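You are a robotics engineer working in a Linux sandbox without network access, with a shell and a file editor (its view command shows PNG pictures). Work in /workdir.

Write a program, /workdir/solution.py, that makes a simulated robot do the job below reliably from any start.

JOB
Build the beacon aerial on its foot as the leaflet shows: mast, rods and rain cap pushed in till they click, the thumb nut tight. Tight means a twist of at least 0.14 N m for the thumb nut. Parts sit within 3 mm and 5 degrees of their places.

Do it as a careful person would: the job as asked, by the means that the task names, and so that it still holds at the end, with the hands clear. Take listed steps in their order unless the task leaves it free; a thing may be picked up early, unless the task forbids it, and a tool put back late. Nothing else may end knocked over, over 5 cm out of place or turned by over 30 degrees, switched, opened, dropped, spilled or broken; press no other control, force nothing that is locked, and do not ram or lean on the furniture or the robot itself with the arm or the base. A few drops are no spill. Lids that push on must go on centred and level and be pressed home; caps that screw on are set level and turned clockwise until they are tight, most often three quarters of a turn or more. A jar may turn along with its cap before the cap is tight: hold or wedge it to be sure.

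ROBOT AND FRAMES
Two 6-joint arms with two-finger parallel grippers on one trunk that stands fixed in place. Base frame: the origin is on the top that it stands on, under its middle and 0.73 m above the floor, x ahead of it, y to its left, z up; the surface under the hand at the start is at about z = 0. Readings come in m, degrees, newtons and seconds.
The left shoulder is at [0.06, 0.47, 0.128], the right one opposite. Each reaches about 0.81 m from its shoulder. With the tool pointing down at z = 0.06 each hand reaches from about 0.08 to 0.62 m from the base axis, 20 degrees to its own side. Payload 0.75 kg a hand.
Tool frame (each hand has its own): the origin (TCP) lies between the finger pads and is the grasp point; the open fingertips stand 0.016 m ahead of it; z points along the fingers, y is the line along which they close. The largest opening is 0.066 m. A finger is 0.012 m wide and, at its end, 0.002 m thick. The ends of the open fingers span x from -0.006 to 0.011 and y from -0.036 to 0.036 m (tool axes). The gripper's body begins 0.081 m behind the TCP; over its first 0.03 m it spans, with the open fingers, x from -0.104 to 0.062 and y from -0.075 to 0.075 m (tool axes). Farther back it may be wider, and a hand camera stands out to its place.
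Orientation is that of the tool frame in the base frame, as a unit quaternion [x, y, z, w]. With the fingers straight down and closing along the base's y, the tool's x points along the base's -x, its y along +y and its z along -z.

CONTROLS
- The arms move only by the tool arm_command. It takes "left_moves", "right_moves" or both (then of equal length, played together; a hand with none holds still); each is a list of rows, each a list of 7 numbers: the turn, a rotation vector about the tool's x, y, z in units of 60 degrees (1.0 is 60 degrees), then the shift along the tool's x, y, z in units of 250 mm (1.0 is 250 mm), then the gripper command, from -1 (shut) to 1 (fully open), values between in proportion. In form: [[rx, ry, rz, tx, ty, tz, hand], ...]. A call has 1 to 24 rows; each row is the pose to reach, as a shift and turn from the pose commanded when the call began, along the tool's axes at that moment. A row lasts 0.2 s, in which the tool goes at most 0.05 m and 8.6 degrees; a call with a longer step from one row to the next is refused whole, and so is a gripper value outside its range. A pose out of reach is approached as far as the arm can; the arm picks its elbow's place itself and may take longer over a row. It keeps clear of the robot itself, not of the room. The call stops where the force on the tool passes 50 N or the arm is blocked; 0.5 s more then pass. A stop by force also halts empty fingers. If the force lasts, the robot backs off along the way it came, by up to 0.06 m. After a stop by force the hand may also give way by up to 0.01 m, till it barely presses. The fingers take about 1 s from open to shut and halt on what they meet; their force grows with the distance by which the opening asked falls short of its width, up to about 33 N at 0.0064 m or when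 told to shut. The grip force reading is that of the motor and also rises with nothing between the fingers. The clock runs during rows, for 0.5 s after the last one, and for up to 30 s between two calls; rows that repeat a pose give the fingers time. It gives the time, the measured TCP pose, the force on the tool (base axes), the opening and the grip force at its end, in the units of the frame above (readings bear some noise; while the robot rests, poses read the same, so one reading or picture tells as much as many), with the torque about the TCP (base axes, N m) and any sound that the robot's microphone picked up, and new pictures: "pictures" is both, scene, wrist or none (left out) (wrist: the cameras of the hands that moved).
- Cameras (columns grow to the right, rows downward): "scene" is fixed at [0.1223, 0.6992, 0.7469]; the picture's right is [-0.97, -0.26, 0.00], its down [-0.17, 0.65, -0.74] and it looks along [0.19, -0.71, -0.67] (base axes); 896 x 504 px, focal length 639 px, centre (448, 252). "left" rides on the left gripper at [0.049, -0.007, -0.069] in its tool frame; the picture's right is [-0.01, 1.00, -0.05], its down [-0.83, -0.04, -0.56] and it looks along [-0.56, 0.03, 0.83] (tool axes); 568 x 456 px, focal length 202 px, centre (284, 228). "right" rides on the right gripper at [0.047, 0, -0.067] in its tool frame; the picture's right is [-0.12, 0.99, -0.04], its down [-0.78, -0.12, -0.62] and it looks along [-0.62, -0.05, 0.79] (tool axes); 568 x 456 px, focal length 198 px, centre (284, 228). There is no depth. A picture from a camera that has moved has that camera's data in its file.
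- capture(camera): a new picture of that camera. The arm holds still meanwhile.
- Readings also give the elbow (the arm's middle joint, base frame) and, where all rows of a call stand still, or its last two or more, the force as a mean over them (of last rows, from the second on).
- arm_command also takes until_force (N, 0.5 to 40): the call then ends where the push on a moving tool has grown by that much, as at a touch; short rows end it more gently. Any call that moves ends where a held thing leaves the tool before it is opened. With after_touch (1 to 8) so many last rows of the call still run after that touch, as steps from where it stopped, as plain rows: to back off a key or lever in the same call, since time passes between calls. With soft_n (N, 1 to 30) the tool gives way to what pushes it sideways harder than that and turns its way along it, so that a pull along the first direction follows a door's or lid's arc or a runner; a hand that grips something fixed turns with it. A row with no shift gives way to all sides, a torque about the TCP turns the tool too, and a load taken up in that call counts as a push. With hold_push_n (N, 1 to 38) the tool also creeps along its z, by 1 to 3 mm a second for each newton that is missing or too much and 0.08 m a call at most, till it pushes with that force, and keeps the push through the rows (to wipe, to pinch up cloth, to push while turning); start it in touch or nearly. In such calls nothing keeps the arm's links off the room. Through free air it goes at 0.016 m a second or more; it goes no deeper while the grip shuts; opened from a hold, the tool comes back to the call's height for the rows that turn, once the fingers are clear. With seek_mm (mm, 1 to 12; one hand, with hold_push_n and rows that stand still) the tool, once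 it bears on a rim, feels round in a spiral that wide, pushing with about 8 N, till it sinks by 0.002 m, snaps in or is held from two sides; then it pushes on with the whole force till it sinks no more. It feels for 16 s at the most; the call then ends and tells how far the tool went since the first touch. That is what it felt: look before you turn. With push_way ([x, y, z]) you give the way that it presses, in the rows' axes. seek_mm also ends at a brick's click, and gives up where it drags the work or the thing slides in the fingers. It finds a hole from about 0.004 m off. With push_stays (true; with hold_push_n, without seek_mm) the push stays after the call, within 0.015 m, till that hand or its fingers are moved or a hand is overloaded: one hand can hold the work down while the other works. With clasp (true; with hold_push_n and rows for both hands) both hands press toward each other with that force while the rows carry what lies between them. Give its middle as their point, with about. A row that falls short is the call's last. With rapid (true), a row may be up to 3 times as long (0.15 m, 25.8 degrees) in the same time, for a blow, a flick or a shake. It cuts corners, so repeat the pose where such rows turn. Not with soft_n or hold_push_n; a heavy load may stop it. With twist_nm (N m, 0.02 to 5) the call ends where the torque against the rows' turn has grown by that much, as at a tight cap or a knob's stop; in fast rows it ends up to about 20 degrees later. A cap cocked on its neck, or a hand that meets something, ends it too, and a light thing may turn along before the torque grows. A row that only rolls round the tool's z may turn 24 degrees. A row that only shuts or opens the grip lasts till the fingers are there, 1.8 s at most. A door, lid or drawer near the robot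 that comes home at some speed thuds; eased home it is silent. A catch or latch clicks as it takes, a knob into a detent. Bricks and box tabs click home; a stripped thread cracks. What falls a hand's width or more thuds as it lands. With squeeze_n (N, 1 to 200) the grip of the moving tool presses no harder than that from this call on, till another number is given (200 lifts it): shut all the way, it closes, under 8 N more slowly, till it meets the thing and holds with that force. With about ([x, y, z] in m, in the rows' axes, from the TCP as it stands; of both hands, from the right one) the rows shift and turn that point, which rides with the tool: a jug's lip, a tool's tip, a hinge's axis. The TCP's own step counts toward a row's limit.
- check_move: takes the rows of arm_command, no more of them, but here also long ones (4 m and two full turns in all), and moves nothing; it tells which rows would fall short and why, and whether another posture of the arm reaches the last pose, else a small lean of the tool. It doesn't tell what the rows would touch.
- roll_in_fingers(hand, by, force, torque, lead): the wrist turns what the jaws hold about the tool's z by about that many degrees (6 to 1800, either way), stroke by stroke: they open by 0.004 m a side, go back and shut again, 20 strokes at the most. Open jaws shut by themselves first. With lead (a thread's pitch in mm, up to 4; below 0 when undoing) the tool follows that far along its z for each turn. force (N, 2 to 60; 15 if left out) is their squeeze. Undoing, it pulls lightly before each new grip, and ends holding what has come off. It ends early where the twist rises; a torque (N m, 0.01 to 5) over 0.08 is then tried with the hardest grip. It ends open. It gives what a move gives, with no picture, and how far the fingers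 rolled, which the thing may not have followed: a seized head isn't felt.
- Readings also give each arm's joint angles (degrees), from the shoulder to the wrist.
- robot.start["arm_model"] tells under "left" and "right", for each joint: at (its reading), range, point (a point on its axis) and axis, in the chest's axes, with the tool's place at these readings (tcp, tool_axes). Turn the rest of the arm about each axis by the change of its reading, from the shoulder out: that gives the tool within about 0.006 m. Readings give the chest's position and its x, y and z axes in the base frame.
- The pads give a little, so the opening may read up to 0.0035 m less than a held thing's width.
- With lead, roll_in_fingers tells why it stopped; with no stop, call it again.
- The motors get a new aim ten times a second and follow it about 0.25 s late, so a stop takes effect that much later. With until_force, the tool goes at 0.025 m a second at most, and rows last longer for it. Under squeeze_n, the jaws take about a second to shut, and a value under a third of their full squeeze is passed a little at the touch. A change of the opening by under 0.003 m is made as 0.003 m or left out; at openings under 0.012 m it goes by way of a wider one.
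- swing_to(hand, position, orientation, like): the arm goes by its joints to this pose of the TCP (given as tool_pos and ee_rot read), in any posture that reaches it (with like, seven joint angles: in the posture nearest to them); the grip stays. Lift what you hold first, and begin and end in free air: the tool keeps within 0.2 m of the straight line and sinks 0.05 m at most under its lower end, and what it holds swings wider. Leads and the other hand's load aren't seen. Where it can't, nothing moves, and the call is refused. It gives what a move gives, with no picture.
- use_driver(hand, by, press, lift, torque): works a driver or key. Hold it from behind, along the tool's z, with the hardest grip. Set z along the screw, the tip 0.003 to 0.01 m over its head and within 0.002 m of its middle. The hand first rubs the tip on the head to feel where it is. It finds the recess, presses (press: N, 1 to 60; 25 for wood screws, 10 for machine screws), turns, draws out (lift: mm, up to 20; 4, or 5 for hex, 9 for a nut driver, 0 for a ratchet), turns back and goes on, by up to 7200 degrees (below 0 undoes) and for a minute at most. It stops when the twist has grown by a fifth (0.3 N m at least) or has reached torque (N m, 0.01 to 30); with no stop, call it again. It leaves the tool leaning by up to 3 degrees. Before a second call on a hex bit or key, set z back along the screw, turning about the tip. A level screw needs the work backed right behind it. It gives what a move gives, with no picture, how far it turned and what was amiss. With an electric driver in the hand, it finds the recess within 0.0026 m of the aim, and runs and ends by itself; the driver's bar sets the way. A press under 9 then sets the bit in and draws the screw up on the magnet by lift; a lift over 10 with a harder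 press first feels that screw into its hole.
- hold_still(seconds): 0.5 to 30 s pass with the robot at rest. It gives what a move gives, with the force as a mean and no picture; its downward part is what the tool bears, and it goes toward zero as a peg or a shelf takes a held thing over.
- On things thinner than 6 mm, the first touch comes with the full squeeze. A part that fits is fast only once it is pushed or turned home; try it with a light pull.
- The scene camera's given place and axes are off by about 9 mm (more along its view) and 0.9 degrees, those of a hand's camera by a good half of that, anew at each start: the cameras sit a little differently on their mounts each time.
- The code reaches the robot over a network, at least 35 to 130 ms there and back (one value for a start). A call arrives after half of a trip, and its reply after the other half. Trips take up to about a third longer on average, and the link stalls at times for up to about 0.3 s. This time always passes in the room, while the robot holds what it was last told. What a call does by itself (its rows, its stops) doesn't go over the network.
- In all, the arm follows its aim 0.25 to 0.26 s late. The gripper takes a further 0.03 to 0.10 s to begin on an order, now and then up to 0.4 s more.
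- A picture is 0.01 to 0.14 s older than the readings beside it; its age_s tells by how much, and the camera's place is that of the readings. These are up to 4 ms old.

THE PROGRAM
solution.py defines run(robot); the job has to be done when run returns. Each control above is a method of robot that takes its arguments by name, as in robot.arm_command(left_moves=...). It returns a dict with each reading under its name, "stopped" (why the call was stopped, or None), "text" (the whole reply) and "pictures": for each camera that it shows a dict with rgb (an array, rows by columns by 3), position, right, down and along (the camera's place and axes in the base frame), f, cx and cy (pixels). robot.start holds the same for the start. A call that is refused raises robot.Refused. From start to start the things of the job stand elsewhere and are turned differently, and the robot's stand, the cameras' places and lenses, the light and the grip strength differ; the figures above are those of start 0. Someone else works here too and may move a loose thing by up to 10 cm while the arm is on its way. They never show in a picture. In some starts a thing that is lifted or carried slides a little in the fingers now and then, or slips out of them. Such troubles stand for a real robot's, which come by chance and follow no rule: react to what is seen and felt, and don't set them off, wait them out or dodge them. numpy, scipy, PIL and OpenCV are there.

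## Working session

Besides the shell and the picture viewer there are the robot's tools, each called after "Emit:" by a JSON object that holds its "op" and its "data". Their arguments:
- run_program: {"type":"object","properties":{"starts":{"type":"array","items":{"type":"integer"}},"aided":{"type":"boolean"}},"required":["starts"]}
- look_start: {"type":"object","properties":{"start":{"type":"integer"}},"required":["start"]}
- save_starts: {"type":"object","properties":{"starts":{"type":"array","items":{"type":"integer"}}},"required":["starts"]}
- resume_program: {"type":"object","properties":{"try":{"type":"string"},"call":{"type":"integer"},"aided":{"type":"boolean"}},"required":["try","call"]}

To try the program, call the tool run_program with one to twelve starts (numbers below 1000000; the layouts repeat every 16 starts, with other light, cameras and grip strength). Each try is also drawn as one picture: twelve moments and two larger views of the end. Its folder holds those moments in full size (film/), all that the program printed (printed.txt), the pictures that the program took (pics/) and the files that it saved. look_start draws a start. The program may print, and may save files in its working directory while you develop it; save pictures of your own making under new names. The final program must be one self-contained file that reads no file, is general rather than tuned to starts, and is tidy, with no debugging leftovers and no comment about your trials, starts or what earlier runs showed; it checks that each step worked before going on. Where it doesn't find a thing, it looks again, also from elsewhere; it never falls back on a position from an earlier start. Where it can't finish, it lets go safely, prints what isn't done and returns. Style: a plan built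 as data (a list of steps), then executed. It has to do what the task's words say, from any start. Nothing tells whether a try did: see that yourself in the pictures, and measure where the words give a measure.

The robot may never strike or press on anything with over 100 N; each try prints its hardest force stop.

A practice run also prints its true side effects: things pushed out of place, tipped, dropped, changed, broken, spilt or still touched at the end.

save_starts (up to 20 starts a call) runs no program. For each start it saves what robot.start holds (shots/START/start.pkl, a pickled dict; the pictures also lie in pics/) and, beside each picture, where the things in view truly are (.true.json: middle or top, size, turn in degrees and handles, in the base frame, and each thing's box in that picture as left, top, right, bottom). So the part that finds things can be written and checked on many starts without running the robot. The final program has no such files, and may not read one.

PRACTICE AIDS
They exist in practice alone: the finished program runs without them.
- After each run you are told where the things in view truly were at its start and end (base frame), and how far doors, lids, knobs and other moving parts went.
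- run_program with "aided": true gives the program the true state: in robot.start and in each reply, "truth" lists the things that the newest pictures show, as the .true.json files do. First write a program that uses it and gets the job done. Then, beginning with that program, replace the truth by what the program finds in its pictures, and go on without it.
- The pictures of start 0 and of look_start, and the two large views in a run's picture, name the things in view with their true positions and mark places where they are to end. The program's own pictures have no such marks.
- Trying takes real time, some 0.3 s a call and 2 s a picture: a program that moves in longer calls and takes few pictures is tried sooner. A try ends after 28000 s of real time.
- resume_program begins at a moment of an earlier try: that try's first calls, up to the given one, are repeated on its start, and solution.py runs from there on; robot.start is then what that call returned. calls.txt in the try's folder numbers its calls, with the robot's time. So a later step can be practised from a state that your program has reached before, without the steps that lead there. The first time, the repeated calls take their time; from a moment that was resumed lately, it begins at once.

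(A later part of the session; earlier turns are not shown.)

```bash
cd /workdir && wc -l src/*.py
```

```text
  117 src/arm.py
  157 src/belief.py
  301 src/build.py
  145 src/fit.py
   59 src/geo.py
  309 src/grasps.py
  181 src/handle.py
  104 src/parts.py
   46 src/paths.py
  191 src/rig.py
   68 src/room.py
  153 src/shape.py
  153 src/view.py
 1984 total
```

```bash
cd /workdir && cat src/handle.py
```

```text
SURVEY = ((0.42, 0.42, 0), (0.4, 0.22, 0), (0.33, 0.04, 0), (0.18, 0.1, -10), (0.15, 0.25, -75), (0.2, 0.36, 0))


class Handler(Rig):
    """Finds, takes and puts down loose things."""

    def __init__(self, robot):
        super().__init__(robot)
        self.hold = None

    def views_from(self, spots, lowest):
        """Looks down from over each (arm, x, y, heading), from as low as there is room."""
        views = []
        for arm, x, y, heading in spots:
            tools = [arm.raised(pose((x, y, 0), turn(Z * rad(heading)) @ DOWN), z) for z in np.arange(lowest, 0.3, 0.025)]
            free = (self.room.clearance(arm, tools, OPEN)[0] > 0.02) & [arm.ease(arm.solve(tool)) > 0 for tool in tools]
            if free.any():
                arm.opening = OPEN
                self.travel(arm, tools[free.argmax()])
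                views.append(self.look(arm))
        return views

    def survey(self):
        return self.views_from([(arm, x, y * arm.sign, heading * arm.sign)
                                for arm, (x, y, heading) in product(self.arms, SURVEY)], 0.24)

    def close_ups(self, name, place):
        """Three views of a place. The hand stays high unless it is known where the tall mast is."""
        arm, ahead = self.arms[int(place[1] < 0)], -0.08 if name == "mast" else 0.02
        place = place - max(place[0] + ahead - 0.43, 0) * X
        spots = [(arm, *(place + apply(spun(rad(heading)), ahead * X))[:2], heading) for heading in (-45, 0, 45)]
        return self.views_from(spots, 0.1 if "mast" in self.belief.things and name != "mast" else 0.2)

    def locate(self, name, near, views=()):
        """Finds a thing. While in doubt, it looks closer at the best lead or near a place, then all over the table."""
        views, visited = list(views), []
        for attempt in range(7):
            groups = [group for tilt in tilts(name)[:None if attempt else 1]
                      for group in find(kind_of(name), tilt, views, self.room.things([name]))]
            groups.sort(key=support, reverse=True)
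            if groups and support(groups[0]) > (0.25 if attempt else 0.45):
                note("LOCATED" if attempt else "  found", name, tilt_of(name, groups[0][0].place), groups[0][0].place[:3, 3] * 1e3, "%.2f" % support(groups[0]), attempt)  # dev
                return self.belief.adopt(name, groups[0])
            leads = [apply(group[0].place, 0.05 * Z) for group in groups if support(group) > 0] + [near]
            leads = [lead for lead in leads if all(norm((lead - place)[:2]) > 0.03 for place in visited)]
            if attempt == 2:
                views += self.survey()
            elif leads and attempt < 6:
                visited.append(leads[0])
                views += self.close_ups(name, leads[0])
        raise Trouble(f"the {name} is nowhere to be seen")

    def approach(self, names, hold, shifts, place, loose=False):
        """Brings the open fingers to a hold at place(), looking for things on the way. Tells whether any is there."""
        arm = hold.arm

        def tool(shift):
            return pose(shift) @ place() @ hold.spin @ hold.grasp.tool

        roomy = self.room.clearance(arm, [tool(shift) for shift in shifts[1:]], OPEN, but=names)[0].min() > 0.01
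        arm.opening = OPEN if roomy else hold.grasp.opening
        self.travel(arm, tool(shifts[-1]))
        for shift, within, tries, slack in ((shifts[1], 0.003, 3, 3), (shifts[0], 0.002, 3, 1), (0 * Z, 0.001, 6, 1)):
            view = self.look(arm)
            if not any([self.track(view, name, slack, loose) for name in names]):
                return False
            arm.opening = hold.grasp.opening
            self.glide(arm, tool(shift), within, tries)
        return True

    def grip(self, name, hold, shifts):
        """Shuts the fingers on a loose thing. Tells whether it lay where it was thought to."""
        if self.approach([name], hold, shifts, lambda: self.belief[name], loose=True):
            self.set_fingers(hold.arm, 0)
            note("grip", name, "%.1f of %.1f" % (hold.arm.width * 1e3, hold.grasp.width * 1e3))  # dev
            if hold.grasp.fits(hold.arm.width):
                return True
            self.set_fingers(hold.arm, hold.grasp.opening)
        return False

    def pick(self, name, hold):
        """Takes a thing up. Tells whether it was there."""
        arm, belief, shifts = hold.arm, self.belief, lying_berth(name, None).shifts
        if not self.grip(name, hold, shifts):
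            return False
        aside, arm.holds, self.hold = way_out(self.room, name), name, hold
        belief.put(name, inverse(belief.tool(arm)) @ belief[name] @ hold.spin, spread(2, 3))
        if aside.any():
            self.steer(arm, pose(aside + 0.003 * Z) @ belief.tool(arm))
        self.steer(arm, pose(shifts[-1] + 0.005 * Z) @ belief.tool(arm))
        self.sight_load(self.look(arm))
        return True

    def sight_load(self, view):
        """Sees how the thing lies in the fingers now."""
        name, grasp = view.arm.holds, self.hold.grasp
        seen = grasp.fits(view.arm.width) and self.track(view, name, loose=True)
        if not seen or self.belief[name][:3, 2] @ grasp.tool[2, :3] < np.cos(rad(16)):
            raise Trouble(f"the {name} is not in the fingers as it was taken")

    def let_go(self, rise):
        arm = self.hold.arm
        self.belief.put(arm.holds, self.belief.tool(arm) @ self.belief[arm.holds], spread(1.5, 2))
        arm.holds = None
        self.withdraw(self.hold, rise)

    def withdraw(self, hold, rise):
        self.set_fingers(hold.arm, hold.grasp.opening)
        self.rise(hold.arm, rise)

    def put_down(self, hold, spot, above=0.0):
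        """Lowers what is held till it touches, or to about that far above the spot, and lets go."""
        arm, name, belief = hold.arm, hold.arm.holds, self.belief
        rise = lying_berth(name, spot).shifts[-1][2]

        def tool(gap):
            return pose((above + gap) * Z) @ spot @ hold.spin @ inverse(belief[name])

        self.travel(arm, tool(0.04))
        belief.loosen(name, spread(1, 1))
        self.track(self.look(arm), name, loose=True)
        self.glide(arm, tool(0.007), 0.002)
        self.push(arm, tool, 0.003, 2)
        self.let_go(rise)
        belief.rest(name, spot, 3)

    def relay(self, name, carry):
        """Takes a thing to the carry's spot, or only up if it has none. Tells whether the thing was found."""
        note("PLAN", name, carry.take.arm.side, "%.1f" % carry.merit, None if carry.spot is None else carry.spot[:3, 3] * 1e3)  # dev
        if not self.pick(name, carry.take):
            self.locate(name, self.belief[name][:3, 3])
            return False
        if carry.spot is not None:
            self.put_down(carry.give, carry.spot)
        return True

    def drag_out(self, name):
        """Pinches a thing that is hemmed in, draws it along the table and backs away. Tells whether it did."""
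        hold, shift = plan_drag(self.room, name)
        if not hold:
            return False
        arm, belief, grip = hold.arm, self.belief, hold.spin @ hold.grasp.tool
        shifts = np.outer((-0.008, -0.028, -0.055), (belief[name] @ grip)[:3, 2])
        note("DRAG", name, arm.side, shift * 1e3, shifts[-1] * 1e3)  # dev
        gripped = self.grip(name, hold, shifts)
        if gripped:
            start = belief.tool(arm)
            for each in (0.004 * Z, shift + 0.004 * Z, shift + 0.002 * Z):
                self.glide(arm, pose(each) @ start)
            belief.put(name, pose(shift) @ belief[name], spread(3, 3))
            self.set_fingers(arm, hold.grasp.opening)
        self.steer(arm, pose(shifts[-1]) @ belief[name] @ grip)
        return gripped

    def fetch(self, name, berth):
        """Takes a thing up so that it can be brought to a berth, and returns the hold that it will have there."""
        choosy = True
        for attempt in range(8):
            carry = plan_carry(self.room, name, berth, choosy)
            if not carry:
                if not (attempt and self.drag_out(name)):
                    self.locate(name, self.belief[name][:3, 3])
            elif self.relay(name, carry):
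                if carry.spot is None:
                    return carry.give
                choosy = False
        raise Trouble(f"the {name} could not be taken up")

    def put_away(self):
        """Puts what is held on the nearest free spot."""
        arm, name = self.hold.arm, self.hold.arm.holds
        grasp = Grasp(inverse(self.belief[name]), self.hold.grasp.width, 0)
        tilt = tilt_of(name, self.belief.tool(arm) @ self.belief[name])
        for above in (0.006, 0.02):
            for spot in free_spots(self.room, name, tilt, arm.read[:3, 3], AERIAL_ROOM):
                hold = best_hold(self.room, arm, name, grasp, lying_berth(name, pose(above * Z) @ spot))
                if hold:
                    return self.put_down(hold, spot, above)
        raise Trouble(f"there is no room to put the {name} down")
```

```bash
cd /workdir && cat src/build.py
```

```text
@dataclass
class Step:
    """A part, the part that takes it, its seat on that, and how it is made fast. Lengths are in mm.

    The two meet at depth before the seat. The part rests short of the seat till it is made fast.
    """

    part: str
    base: str
    seat: np.ndarray
    depth: float
    short: float
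    finish: str

    def berth(self, belief):
        place = belief[self.base] @ pose(self.seat[:3, 3] * belief.mm, self.seat[:3, :3])
        if is_rod(self.part):
            return Berth(place, [0.022 * place[:3, 2], 0.025 * place[:3, 2] + 0.04 * Z])
        return Berth(place, [(max(self.depth, 20) + 18) * belief.mm * Z])


def rod_steps(kind, hub, sides):
    return [Step(f"{kind} {number}", hub, spun(rad(side)) @ pose(13.3 * X + 12.2 * Z, turn(Y * rad(90))), 12, 2, "click")
            for number, side in enumerate(sides, 1)]


PLAN = [
    Step("reflector hub", "foot", pose(40 * Z), 48, 0, "rest"),
    *rod_steps("reflector rod", "reflector hub", (270, 180, 0, 90)),
    Step("mast", "foot", pose(65.5 * Z), 22.5, 2, "click"),
    Step("feed hub", "mast", pose(100.3 * Z), 45, 0, "rest"),
    Step("thumb nut", "feed hub", pose(26 * Z), 19, 5.5, "screw"),
    *rod_steps("dipole rod", "feed hub", (0, 90, 270, 180)),
    Step("rain cap", "feed hub", pose(26 * Z), 8, 2, "click"),
]
# Where to aim, in mm beside the seat's axis, when a part does not go in at once.
AIMS = ((0, 0), (0, 0), (0, 0), (1.5, 0), (-1.5, 0), (0, 1.5), (0, -1.5), (3, 0), (-3, 0))
PUSH_FORCES = {"click": 30, "rest": 18, "screw": 12}
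PITCH = 0.001
TIGHT_TWIST, AIMED_TWIST = 0.18, 0.23


class Builder(Handler):
    """Carries out the plan."""

    def take_stock(self):
        """Finds the foot, the leaflet and all parts. Rods are numbered from the foot outward."""
        views, belief = self.survey(), self.belief
        names = sorted((step.part for step in PLAN), key=lambda name: (name != "mast", not is_rod(name)))
        self.room.place_leaflet(find_leaflet(views))
        self.locate("foot", MIDDLE, views)
        for name in names:
            self.locate(name, belief[belief.things[-1]][:3, 3], views)
            self.room.add_holder(name)
        self.room.place_leaflet(find_leaflet(views))
        for name, other in combinations(names, 2):
            if kind_of(name) == kind_of(other) and belief.from_foot(name) > belief.from_foot(other):
                belief.swap(name, other)

    def in_the_way(self):
        """The loose parts that the growing aerial would run into or shut in."""
        later, names, rods, passing = deepcopy(self.room), [], [], []
        for step in PLAN:
            name, belief, berth = step.part, later.belief, step.berth(later.belief)
            shape, place = belief.shape(name), belief[name]
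            if belief.from_foot(name) < AERIAL_ROOM:
                now, then = (holds(room, name, lying_berth(name, place)) for room in (self.room, later))
                run_into = distances(passing, lift_path(shape, place, 0)).min() < 0.012
                shut_in = distances(rods, lift_path(shape, place)).min() < 0.01
                if run_into or shut_in or now and (not then or then[0].merit < now[0].merit - 0.5):
                    names.append(name)
            if is_rod(name):
                rods.append((shape, berth.place))
                passing += [(shape, pose(shift) @ berth.place) for shift in berth.shifts]
            belief.put(name, berth.place, spread(1, 1))
        return names

    def set_aside(self, name):
        later = deepcopy(self.belief)
        for step in PLAN:
            berth = step.berth(later)
            if step.part == name:
                break
            later.put(step.part, berth.place, spread(1, 1))
        carry = plan_aside(self.room, name, berth)
        if carry and not self.relay(name, carry):
            raise Trouble(f"the {name} has been moved")

    def offset(self, step):
        """The part's pose in the frame of its seat."""
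        place = self.belief[step.part]
        for arm in self.arms:
            place = self.belief.tool(arm) @ place if arm.holds == step.part else place
        return inverse(step.berth(self.belief).place) @ place

    def is_within(self, step, gap):
        """Whether the part is in line with its seat and no more than gap (mm) short of it."""
        offset = self.offset(step)
        return norm(offset[:2, 3]) < 0.005 and -0.009 < offset[2, 3] < gap * self.belief.mm and offset[2, 2] > 0.98

    def sight_joint(self, step, arm, slack):
        """Looks at the part and at what takes it. Tells whether the part is seen."""
        belief, view = self.belief, self.look(arm)
        belief.loosen(step.part, spread(slack, slack))
        if step.base != "foot":
            belief.loosen(step.base, spread(0.2 * slack, np.multiply([0.3, 0.3, 2], slack)))
        seen = self.sight_load(view) is None if arm.holds else self.track(view, step.part, loose=True)
        self.track(view, step.base)
        return seen

    def insert(self, step, hold):
        """Lines the held part up with its seat, pushes it in and lets go of it."""
        belief, arm, depth = self.belief, hold.arm, step.depth * self.belief.mm

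        def tool(gap, aim=(0, 0)):
            return step.berth(belief).place @ hold.spin @ pose((aim[0] / 1000, aim[1] / 1000, gap)) @ inverse(belief[step.part])

        self.travel(arm, pose(step.berth(belief).shifts[-1]) @ tool(0))
        for gap, slack in ((0.016, 1), (0.01, 0.3)):
            self.sight_joint(step, arm, slack)
            self.glide(arm, tool(depth + gap), 0.002)
        for aim in AIMS:
            self.sight_joint(step, arm, 0.3)
            self.glide(arm, tool(depth + 0.007, aim), 0.002)
            gap = self.push(arm, partial(tool, aim=aim), depth, PUSH_FORCES[step.finish])
            note("TRY", step.part, aim, "gap %.1f" % (gap * 1e3), self.clicked)  # dev
            if self.clicked or gap < (step.short + 2.5) * belief.mm:
                self.let_go(0.06)
                return self.sight_seated(step, arm)
            self.glide(arm, tool(depth + 0.01), 0.002)
            self.sight_joint(step, arm, 1)
        raise Trouble(f"the {step.part} does not go in")

    def sight_seated(self, step, arm):
        """Looks for the part at its seat, and elsewhere if it has not stayed there."""
        place = step.berth(self.belief).place @ pose(step.short * self.belief.mm / 2 * Z)

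        def is_seen():
            self.belief.put(step.part, place, spread([1, 1, 2], 1.5))
            return self.sight_joint(step, arm, 1)

        if not (is_seen() and self.is_within(step, step.depth - 3)):
            self.rise(arm, 0.03)
            if not is_seen():
                self.locate(step.part, place[:3, 3])
        report(self, "RESULT", step)  # dev

    def come_to(self, step, hold, gap):
        """Brings the open fingers to a hold on a part that is that far short of its seat."""
        shifts = lying_berth(step.part, None).shifts
        if not self.approach([step.base, step.part], hold, shifts, lambda: step.berth(self.belief).place @ pose(gap * Z)):
            raise Trouble(f"the {step.base} is not to be seen")

    def press_home(self, step):
        """Pushes on a shoulder of a part that is in but not home, with the arm that gives way least."""
        belief, gap = self.belief, (step.short + 3) * self.belief.mm
        berth = lying_berth(step.part, step.berth(belief).place @ pose(gap * Z))

        def merit(hold):
            return hold.merit - 500 * hold.arm.give(berth.place @ hold.spin @ hold.grasp.tool, berth.place[:3, 2])

        hold = max(holds(self.room, step.part, berth, bearings(step.part, belief.mm)), key=merit, default=None)
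        if not hold:
            raise Trouble(f"no hand gets at the {step.part}")
        note("PRESS", step.part, hold.arm.side)  # dev
        self.come_to(step, hold, gap)
        self.set_fingers(hold.arm, 0)
        self.push(hold.arm, lambda gap: step.berth(belief).place @ pose(gap * Z) @ hold.spin @ hold.grasp.tool, 1, 33)
        self.withdraw(hold, 0.06)
        self.sight_seated(step, hold.arm)

    def tighten(self, step):
        """Runs the nut down stroke by stroke. Tells whether it has taken the twist of a tight one."""
        belief = self.belief
        hold, first, last = plan_stroke(self.room, step.part, step.berth(belief))
        arm = hold.arm
        note("STROKE", arm.side, first, last, hold.merit)  # dev

        def tool(degrees, sink=0):
            return pose(-sink * Z) @ step.berth(belief).place @ hold.spin @ spun(-rad(degrees)) @ hold.grasp.tool

        def grip(start, end):
            self.follow(arm, [tool(angle) for angle in sweep_angles(start, end)], arm.lead)
            for sink in (0, -0.001, -0.002):
                belief.loosen(step.base, spread(0.2, [0.3, 0.3, 2]))
                self.track(self.look(arm), step.base)
                self.glide(arm, tool(end, sink), 0.0012, 4)
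                self.set_fingers(arm, 0)
                if hold.grasp.fits(arm.width):
                    return
                self.set_fingers(arm, hold.grasp.opening)
            self.rise(arm, 0.04)
            self.sight_seated(step, arm)
            raise Trouble(f"the fingers missed the {step.part}")

        self.come_to(step, hold, 0)
        at, twist_nm = 0, 0
        for _ in range(int(1.6 * 360 * step.short * belief.mm / PITCH / (last - first)) + 2):
            grip(at, first)
            lead = arm.lead
            stroke = [tool(angle, 0.0005 + PITCH * (angle - first) / 360) for angle in sweep_angles(first, last)]
            if self.follow(arm, stroke, lead, may_stop=["torque"], twist_nm=0.13)["stopped"]:
                twist_nm = self.wring(arm, step.berth(belief).place)
            note("stroke", "roll %.0f" % np.degrees(arm.angles[5]), "w %.1f" % (arm.width * 1e3), arm.force, twist_nm, truth_of("thumb nut"))  # dev
            self.set_fingers(arm, hold.grasp.opening)
            at = min(range(first, last + 30), key=lambda angle: norm(belief.angles(arm, tool(angle)) - arm.angles))
            if twist_nm > TIGHT_TWIST:
                break
        self.withdraw(hold, 0.03)
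        self.sight_seated(step, arm)
        return twist_nm > TIGHT_TWIST

    def wring(self, arm, axis):
        """Turns the gripped nut on in small steps till it takes the twist aimed at. Returns the most that it took."""
        about, most = inverse(self.belief.tool(arm)) @ axis, 0
        for _ in range(25):
            twists = []
            for degrees in (1.2, 0):
                self.play(arm, [arm.commanded @ about @ spun(-rad(degrees)) @ inverse(about)])
                twists.append(-arm.torque @ arm.read[:3, 2])
            most = max(most, np.mean(twists))
            note("wring %.2f %.2f" % tuple(twists), "roll %.1f" % np.degrees(arm.angles[5]))  # dev
            if most > AIMED_TWIST:
                break
        return most

    def mount(self, step):
        """Does what is left of a step, and checks it."""
        if not self.is_within(step, step.depth - 3):
            self.insert(step, self.fetch(step.part, step.berth(self.belief)))
        if not self.is_within(step, step.depth - 3):
            raise Trouble(f"the {step.part} has not stayed in")
        if step.finish == "screw":
            checkpoint(self, 100)  # dev
            fast = self.tighten(step)
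        else:
            if not (self.clicked if step.finish == "click" else self.is_within(step, 4.5)):
                self.press_home(step)
            fast = self.clicked or step.finish == "rest"
        if not (fast and self.is_within(step, 4.5)):
            raise Trouble(f"the {step.part} is not home")

    def free_hands(self):
        """After trouble: notes what has been lost, and puts down what is still held."""
        for arm in self.arms:
            name = arm.holds
            if not name:
                self.set_fingers(arm, min(max(arm.opening, arm.width + 0.019), OPEN))
                continue
            self.set_fingers(arm, 0)
            step = next(step for step in PLAN if step.part == name)
            if self.is_within(step, step.depth + (25 if arm.width < 0.004 else -3)):
                self.let_go(0.05)
                self.sight_seated(step, arm)
            elif arm.width < 0.004:
                self.let_go(0.02)
                self.locate(name, self.belief[name][:3, 3])
            else:
                self.put_away()

    def persist(self, action, *subjects):
        """Tries an action till it goes through without trouble. Tells whether it did."""
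        for attempt in range(6):
            try:
                if attempt:
                    self.free_hands()
                action(*subjects)
                return True
            except Trouble as trouble:
                print(f"Trouble: {trouble}.")
                note("TROUBLE", trouble); checkpoint(self, 200 + _n[0])  # dev
        return False

    def build(self, done):
        """Goes through the plan, and adds each step that has worked to done."""
        self.take_stock()
        for name in self.in_the_way():
            self.persist(self.set_aside, name)
        for step in PLAN:
            self.clicked = False
            if not self.persist(self.mount, step):
                break
            done.append(step)

    def stand_back(self):
        self.persist(self.free_hands)
        for arm in self.arms:
            self.persist(self.park, arm)


def run(robot):
    builder, done = Builder(robot), []
    try:
        builder.build(done)
    except Trouble as trouble:
        print(f"Trouble: {trouble}.")
    builder.stand_back()
    left = [step.part for step in PLAN[len(done):]]
    print(f"Not done: {', '.join(left)}." if left else "The aerial is built.")
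```

```bash
cd /workdir && cat src/grasps.py
```

```text
@dataclass(eq=False)
class Grasp:
    """The tool's pose in a thing's frame, the thing's width there, how well that suits the work, and the fingers' play."""

    tool: np.ndarray
    width: float
    merit: float
    play: float = 0.019

    @property
    def opening(self):
        return min(self.width + self.play, OPEN)

    def fits(self, width):
        return -0.005 < width - self.width < 0.003


MIDDLE = np.array([0.3, 0, 0])
AERIAL_ROOM = 0.26


def grasps_across(along, width):
    """Grasps of a lying rod from above."""
    return [Grasp(pose(along * Z, turn(Y * rad(90 + lean))) @ spun(rad(flip)) @ pose((-0.003, 0, -depth / 1000)),
                  width, -abs(lean - 15) / 40 - flip / 300 - (depth - 8) / 25)
            for flip, lean, depth in product((0, 180), (-10, 2, 15, 28), (8, 12.5))]


def grasps_on_end(height, width, merits):
    """Grasps of a standing thing, leaning so that the camera is low and sees under it."""
    return [Grasp(pose(height * Z, DOWN @ turn(-Y * rad(lean))) @ pose((-0.0035, 0, -0.015)), width, merit)
            for lean, merit in merits.items()]


def waist(name, mm):
    """How far along its axis a thing is gripped, and how wide it is there."""
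    kind = kind_of(name)
    return GRIP_HEIGHTS[kind] * mm, 2 * max(half for _, half, _, _ in SOLIDS[kind]) * mm


def grasps_between(name, mm, low, high):
    """Grasps that keep the hand off the table with the thing at either tilt. The camera's side can lean farther."""
    height, width = waist(name, mm)
    leans = [(0, 0.6), (0, 0.55), (180, 0.4), (180, 0.45)]
    return [Grasp(pose(height * Z, turn(-Y * rad(low + share * (high - low))) @ DOWN) @ spun(rad(flip))
                  @ pose((-0.0035, 0, -depth / 1000)), width, (11 - depth) / 10)
            for (flip, share), depth in product(leans, (15, 11))]


def grasps(name, mm):
    """The grasps by which a thing is carried."""
    if is_rod(name):
        return grasps_across(*waist(name, mm))
    merits = {0: 0, 5: -0.3, 10: -0.7, 15: -1.2} if name == "thumb nut" else {0: -0.9, 15: -0.4, 30: 0, 42: -0.1}
    return grasps_on_end(*waist(name, mm), merits)


def bearings(name, mm):
    """The grasps in which the fingers bear on a shoulder of the thing, so that they cannot slide."""
    if is_rod(name):
        return grasps_across(47 * mm, 8 * mm)
    height, width = {"mast": (101, 14), "rain cap": (32, 0)}.get(name, (13, 50))
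    return grasps_on_end(height * mm, width * mm, {0: 0, 8: -0.2, 16: -0.6, 28: -1.2})


@dataclass
class Berth:
    """A pose of a thing, and the shifts from it by which the hand comes and goes."""

    place: np.ndarray
    shifts: list


@dataclass
class Hold:
    """How an arm holds a thing at a berth."""

    arm: Arm
    grasp: Grasp
    spin: np.ndarray
    roll: float
    merit: float

    def merit_with(self, other):
        return self.merit + other.merit - 0.06 * abs(self.roll - other.roll)


def lying_berth(name, place):
    rise = 0.1 if name == "mast" else 0.055
    return Berth(place, [0.008 * Z, rise / 2 * Z, rise * Z])


def best_hold(room, arm, name, grasp, berth):
    """The best turn of the hand about the thing's axis; nothing if none will do."""
    options = []
    for angle in np.arange(0, 360, 7.5 if is_rod(name) else 15 if is_round(name) else 90):
        tool = berth.place @ spun(rad(angle)) @ grasp.tool
        if tool[2, 2] < -0.55:
            tools = [tool] + [pose(shift) @ tool for shift in berth.shifts]
            postures = [arm.solve(each) for each in tools]
            ease = min(map(arm.ease, postures))
            merit = grasp.merit - 1.2 * np.exp(-ease / 8) - 2 * tool[2, 1] ** 2 - 0.1 * abs(postures[0][3])
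            if ease > 0:
                options.append((merit, angle, postures[0][5], tools))
    best = None
    for merit, angle, roll, tools in sorted(options, key=lambda option: -option[0]):
        if best and merit < best.merit:
            break
        overhead = [arm.raised(tools[-1], height) for height in np.arange(tools[-1][2, 3] + 0.03, 0.2, 0.03)]
        gaps, heights = room.clearance(arm, tools + overhead, grasp.opening, but=[name])
        merit -= 2 * np.exp(-gaps.min() / 0.004) + 2 * arm.balks_near(tools + overhead)
        if gaps.min() > 0.002 and heights.min() > 0.001 and not (best and merit < best.merit):
            best = Hold(arm, grasp, spun(rad(angle)), roll, merit)
    return best


def holds(room, name, berth, choices=None):
    """The holds that will do at a berth, best first, by the grasps for carrying unless others are given."""
    choices = product(room.arms, choices or grasps(name, room.belief.mm))
    found = (best_hold(room, arm, name, grasp, berth) for arm, grasp in choices)
    return sorted(filter(None, found), key=lambda hold: -hold.merit)


def way_out(room, name):
    """The level shift after which a thing can be lifted past its neighbours. A rod can only slide along its slot."""
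    shape, place = room.belief.shape(name), room.belief[name]
    shifts = [length * way for way in ([place[:3, 2] * [1, 1, 0]] if is_rod(name) else [X, Y]) for length in (0, 0.02, -0.02)]
    gaps = [distances(room.bodies([name]), lift_path(shape, pose(shift) @ place), 0.006).min() for shift in shifts]
    return shifts[0 if name == "mast" else np.argmax(gaps)]


def free_spots(room, name, tilt, near, apart):
    """Poses at that tilt on the bare table, nearest to a point first, no nearer to the foot than apart."""
    shape, rest, foot = room.belief.shape(name), room.belief.resting(name, tilt), room.belief["foot"][:3, 3]
    bodies = room.bodies([name]) + room.racks
    centres = np.array(list(product(np.arange(0.075, 0.5, 0.025), np.arange(-0.45, 0.46, 0.025), [0])))
    centres = centres[(distances(bodies, centres) > (0.095 if name == "mast" else 0.045)) & (norm(centres - foot) > apart)]
    for centre in centres[np.argsort(norm(centres - near))]:
        for heading in headings(name, tilt, 30):
            place = pose(centre) @ spun(rad(heading)) @ rest
            points = lift_path(shape, place)
            if points[:, 0].min() > 0.02 and distances(bodies, points, 0.03).min() > 0.022:
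                yield place


@dataclass
class Carry:
    """The holds with which a thing is taken and given, and the spot on the table where it is left, if any."""

    merit: float
    take: Hold
    give: Hold
    spot: np.ndarray = None


def relays(room, name, takes, gives, spots):
    """Ways to put a thing on one of the spots, so that it can be taken from there with the grasp of one of gives."""
    def leg(ends, spot):
        pairs = ((end, best_hold(room, end.arm, name, end.grasp, lying_berth(name, spot))) for end in ends[:3])
        return next((Carry(end.merit_with(here), end, here) for end, here in pairs if here), None)

    for spot in spots:
        if all(any(norm((spot[:3, 3] - end.arm.shoulder)[:2]) < 0.7 for end in ends[:3]) for ends in (takes, gives)):
            first = leg(takes, spot)
            second = first and leg(gives, spot)
            if second:
                yield Carry(0.5 * first.merit + second.merit - 0.5, first.take, first.give, spot)


def plan_tip(room, name, apart):
    """The best way to tip a fallen thing up by a right angle at the most, or else to move it to where that can be done."""
    place, mm = room.belief[name], room.belief.mm
    tilt = tilt_of(name, place)
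    less = max(tilt - 90, 0)
    tipping = grasps_between(name, mm, less, tilt)
    takes = gives = holds(room, name, lying_berth(name, place), tipping)
    if not takes:
        takes, less = holds(room, name, lying_berth(name, place), grasps_between(name, mm, tilt - 150, tilt + 150)), tilt
        gives = [Hold(arm, tipping[0], np.eye(4), 0, 0) for arm in room.arms]
    spots = free_spots(room, name, less, place[:3, 3], apart) if takes else ()
    return max(islice(relays(room, name, takes, gives, spots), 20), key=lambda option: option.merit, default=None)


def both_ends(room, name, berth):
    choices = grasps(name, room.belief.mm)
    return [holds(room, name, end, choices) for end in (lying_berth(name, room.belief[name]), berth)]


def plan_carry(room, name, berth, choosy):
    """The best way to take a thing to a berth, or to a spot on the table where it changes hands."""
    if has_fallen(name, room.belief[name]):
        return plan_tip(room, name, 0)
    takes, gives = both_ends(room, name, berth)
    options = [Carry(take.merit_with(give), take, give) for take, give in product(takes, gives)
               if take.arm is give.arm and take.grasp is give.grasp]
    if takes and gives and not any(option.merit > 2 * gives[0].merit - 0.8 or not choosy for option in options):
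        options += islice(relays(room, name, takes, gives, free_spots(room, name, tilts(name)[0], (0.2, 0, 0), 0)), 20)
    return max(options, key=lambda option: option.merit, default=None)


def plan_aside(room, name, berth):
    """The best way to put a thing clear of the aerial, if possible where it can go straight to its berth later."""
    if has_fallen(name, room.belief[name]):
        return plan_tip(room, name, AERIAL_ROOM)
    takes, gives = both_ends(room, name, berth)
    for ends in (gives, takes):
        spots = free_spots(room, name, tilts(name)[0], room.belief[name][:3, 3], AERIAL_ROOM)
        options = list(islice(relays(room, name, takes, ends, spots), 12))
        if options:
            return max(options, key=lambda option: option.merit)
    return None


def pinches(name, mm):
    """Grasps of a thing's bulkiest solid, anywhere along it and at any lean."""
    _, half, low, high = max(SOLIDS[kind_of(name)], key=lambda solid: solid[1] ** 2 * (solid[3] - solid[2]))
    heights = np.linspace(low, high, 2 * min(int((high - low) / 8), 5) + 1)[1::2]
    tips = pose((-0.004, 0, -0.0155 if half < 20 else -0.014))
    return [Grasp(pose(height * mm * Z, turn(Y * rad(lean))) @ spun(rad(flip)) @ tips, 2 * half * mm, 0, 0.013)
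            for height, lean, flip in product(heights - 1, range(0, 360, 15), (0, 180))]


def way_down(arm, tool):
    """Poses through which a hand comes down to a pose, the last stretch along its fingers."""
    tools = [tool @ pose(-back * Z) for back in np.linspace(0, 0.055, 6)]
    return tools + [arm.raised(tools[-1], height) for height in np.arange(tools[-1][2, 3] + 0.02, 0.22, 0.025)]


def leeway(room, name, hold, tools):
    """The least distance of the hand from other things at these poses; nothing if the arm cannot take them."""
    if min(hold.arm.ease(hold.arm.solve(tool)) for tool in tools) < 0:
        return 0
    gaps, heights = room.clearance(hold.arm, tools, hold.grasp.opening, but=[name])
    return min(gaps.min(), 0.012) * (heights.min() > 0.001)


def level_shifts(room, name):
    """The shifts along the table that a thing has room for, first those that leave it most in the open."""
    shape, place, bodies = room.belief.shape(name), room.belief[name], room.bodies([name])
    points, column = lift_path(shape, place, 0.003), lift_path(shape, place)

    def gaps(shift):
        moved = points + shift
        return np.array([distances(bodies, moved, 0.004).min(), distances(room.racks, moved, -0.003).min(),
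                         min(moved[:, 0].min(), 0.02)])

    ways, least = [turn(Z * heading)[0] for heading in rad(range(0, 360, 20))], gaps(0) - 0.001
    if is_rod(name) or name == "mast":
        on_holder = points[:, 2].max() > 0.02 and not has_fallen(name, place)
        ways = [turn(Z * heading) @ place[:3, 2] * [1, 1, 0] for heading in rad(range(0, 360, 180 if on_holder else 20))]
    shifts = [shift for way in ways
              for shift in takewhile(lambda shift: (gaps(shift) > least).all(), np.outer(np.arange(0, 0.13, 0.015), way))]
    return sorted((shift for shift in shifts if norm(shift) > 0.02),
                  key=lambda shift: 0.03 * norm(shift) - distances(bodies, column + shift, 0.07).mean())


def drags(room, name):
    """Holds on a thing as it lies, each with a shift by which it can be dragged."""
    spins = [spun(rad(angle)) for angle in range(0, 180, 15 if is_round(name) else 90)]

    def tool(hold, shift=0 * Z):
        return pose(shift) @ room.belief[name] @ hold.spin @ hold.grasp.tool

    def gets_through(hold, shift):
        along = [tool(hold, part) for part in np.linspace(0, shift, 10)]
        return all(leeway(room, name, hold, tools) > 0.002 for tools in (along[-1:], along, way_down(hold.arm, along[-1])))

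    options = [Hold(*each, 0, 0) for each in product(room.arms, pinches(name, room.belief.mm), spins)]
    for hold in options:
        _, roll, dip, _ = tool(hold)[2]
        if dip < -0.55 and abs(roll) < 0.6 and leeway(room, name, hold, [tool(hold)]) > 0.002:
            hold.merit = leeway(room, name, hold, way_down(hold.arm, tool(hold))) * (1 - dip) / 2
    options = sorted((hold for hold in options if hold.merit > 0.002), key=lambda hold: -hold.merit)[:20]
    for shift in level_shifts(room, name):
        yield from islice(((hold, shift) for hold in options if gets_through(hold, shift)), 1)


def plan_drag(room, name):
    """The hold and the shift with which to drag a thing that is hemmed in, if possible to where it can be taken up."""
    place, mm = room.belief[name], room.belief.mm
    tilt, options = tilt_of(name, place), list(islice(drags(room, name), 30))
    choices = grasps_between(name, mm, max(tilt - 90, 0), tilt) if has_fallen(name, place) else grasps(name, mm)
    freeing = (option for option in options if holds(room, name, lying_berth(name, pose(option[1]) @ place), choices))
    return next(freeing, options[0]) if options else (None, None)


def sweep_angles(start, end):
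    return np.linspace(start, end, int(abs(end - start) / 8) + 2)[1:]


def plan_stroke(room, name, berth):
    """The hold that turns a nut farthest, and the clockwise degrees from it at which a stroke begins and ends."""
    def end(hold, sign):
        angle, before = 0, hold.roll
        while True:
            tool = berth.place @ hold.spin @ spun(-rad(angle + 8 * sign)) @ hold.grasp.tool
            angles = hold.arm.solve(tool)
            if hold.arm.ease(angles) < 0 or abs(angles[5]) > rad(148) or abs(angles[5] - before) > 1:
                return angle
            if room.clearance(hold.arm, [tool], hold.grasp.opening, but=[name])[0] < 0.001:
                return angle
            angle, before = angle + 8 * sign, angles[5]

    strokes = [(hold, end(hold, -1), end(hold, 1)) for hold in holds(room, name, berth)]
    if not strokes:
        raise Trouble(f"no hand gets at the {name}")
    return max(strokes, key=lambda stroke: stroke[2] - stroke[1] + 60 * stroke[0].merit)
```

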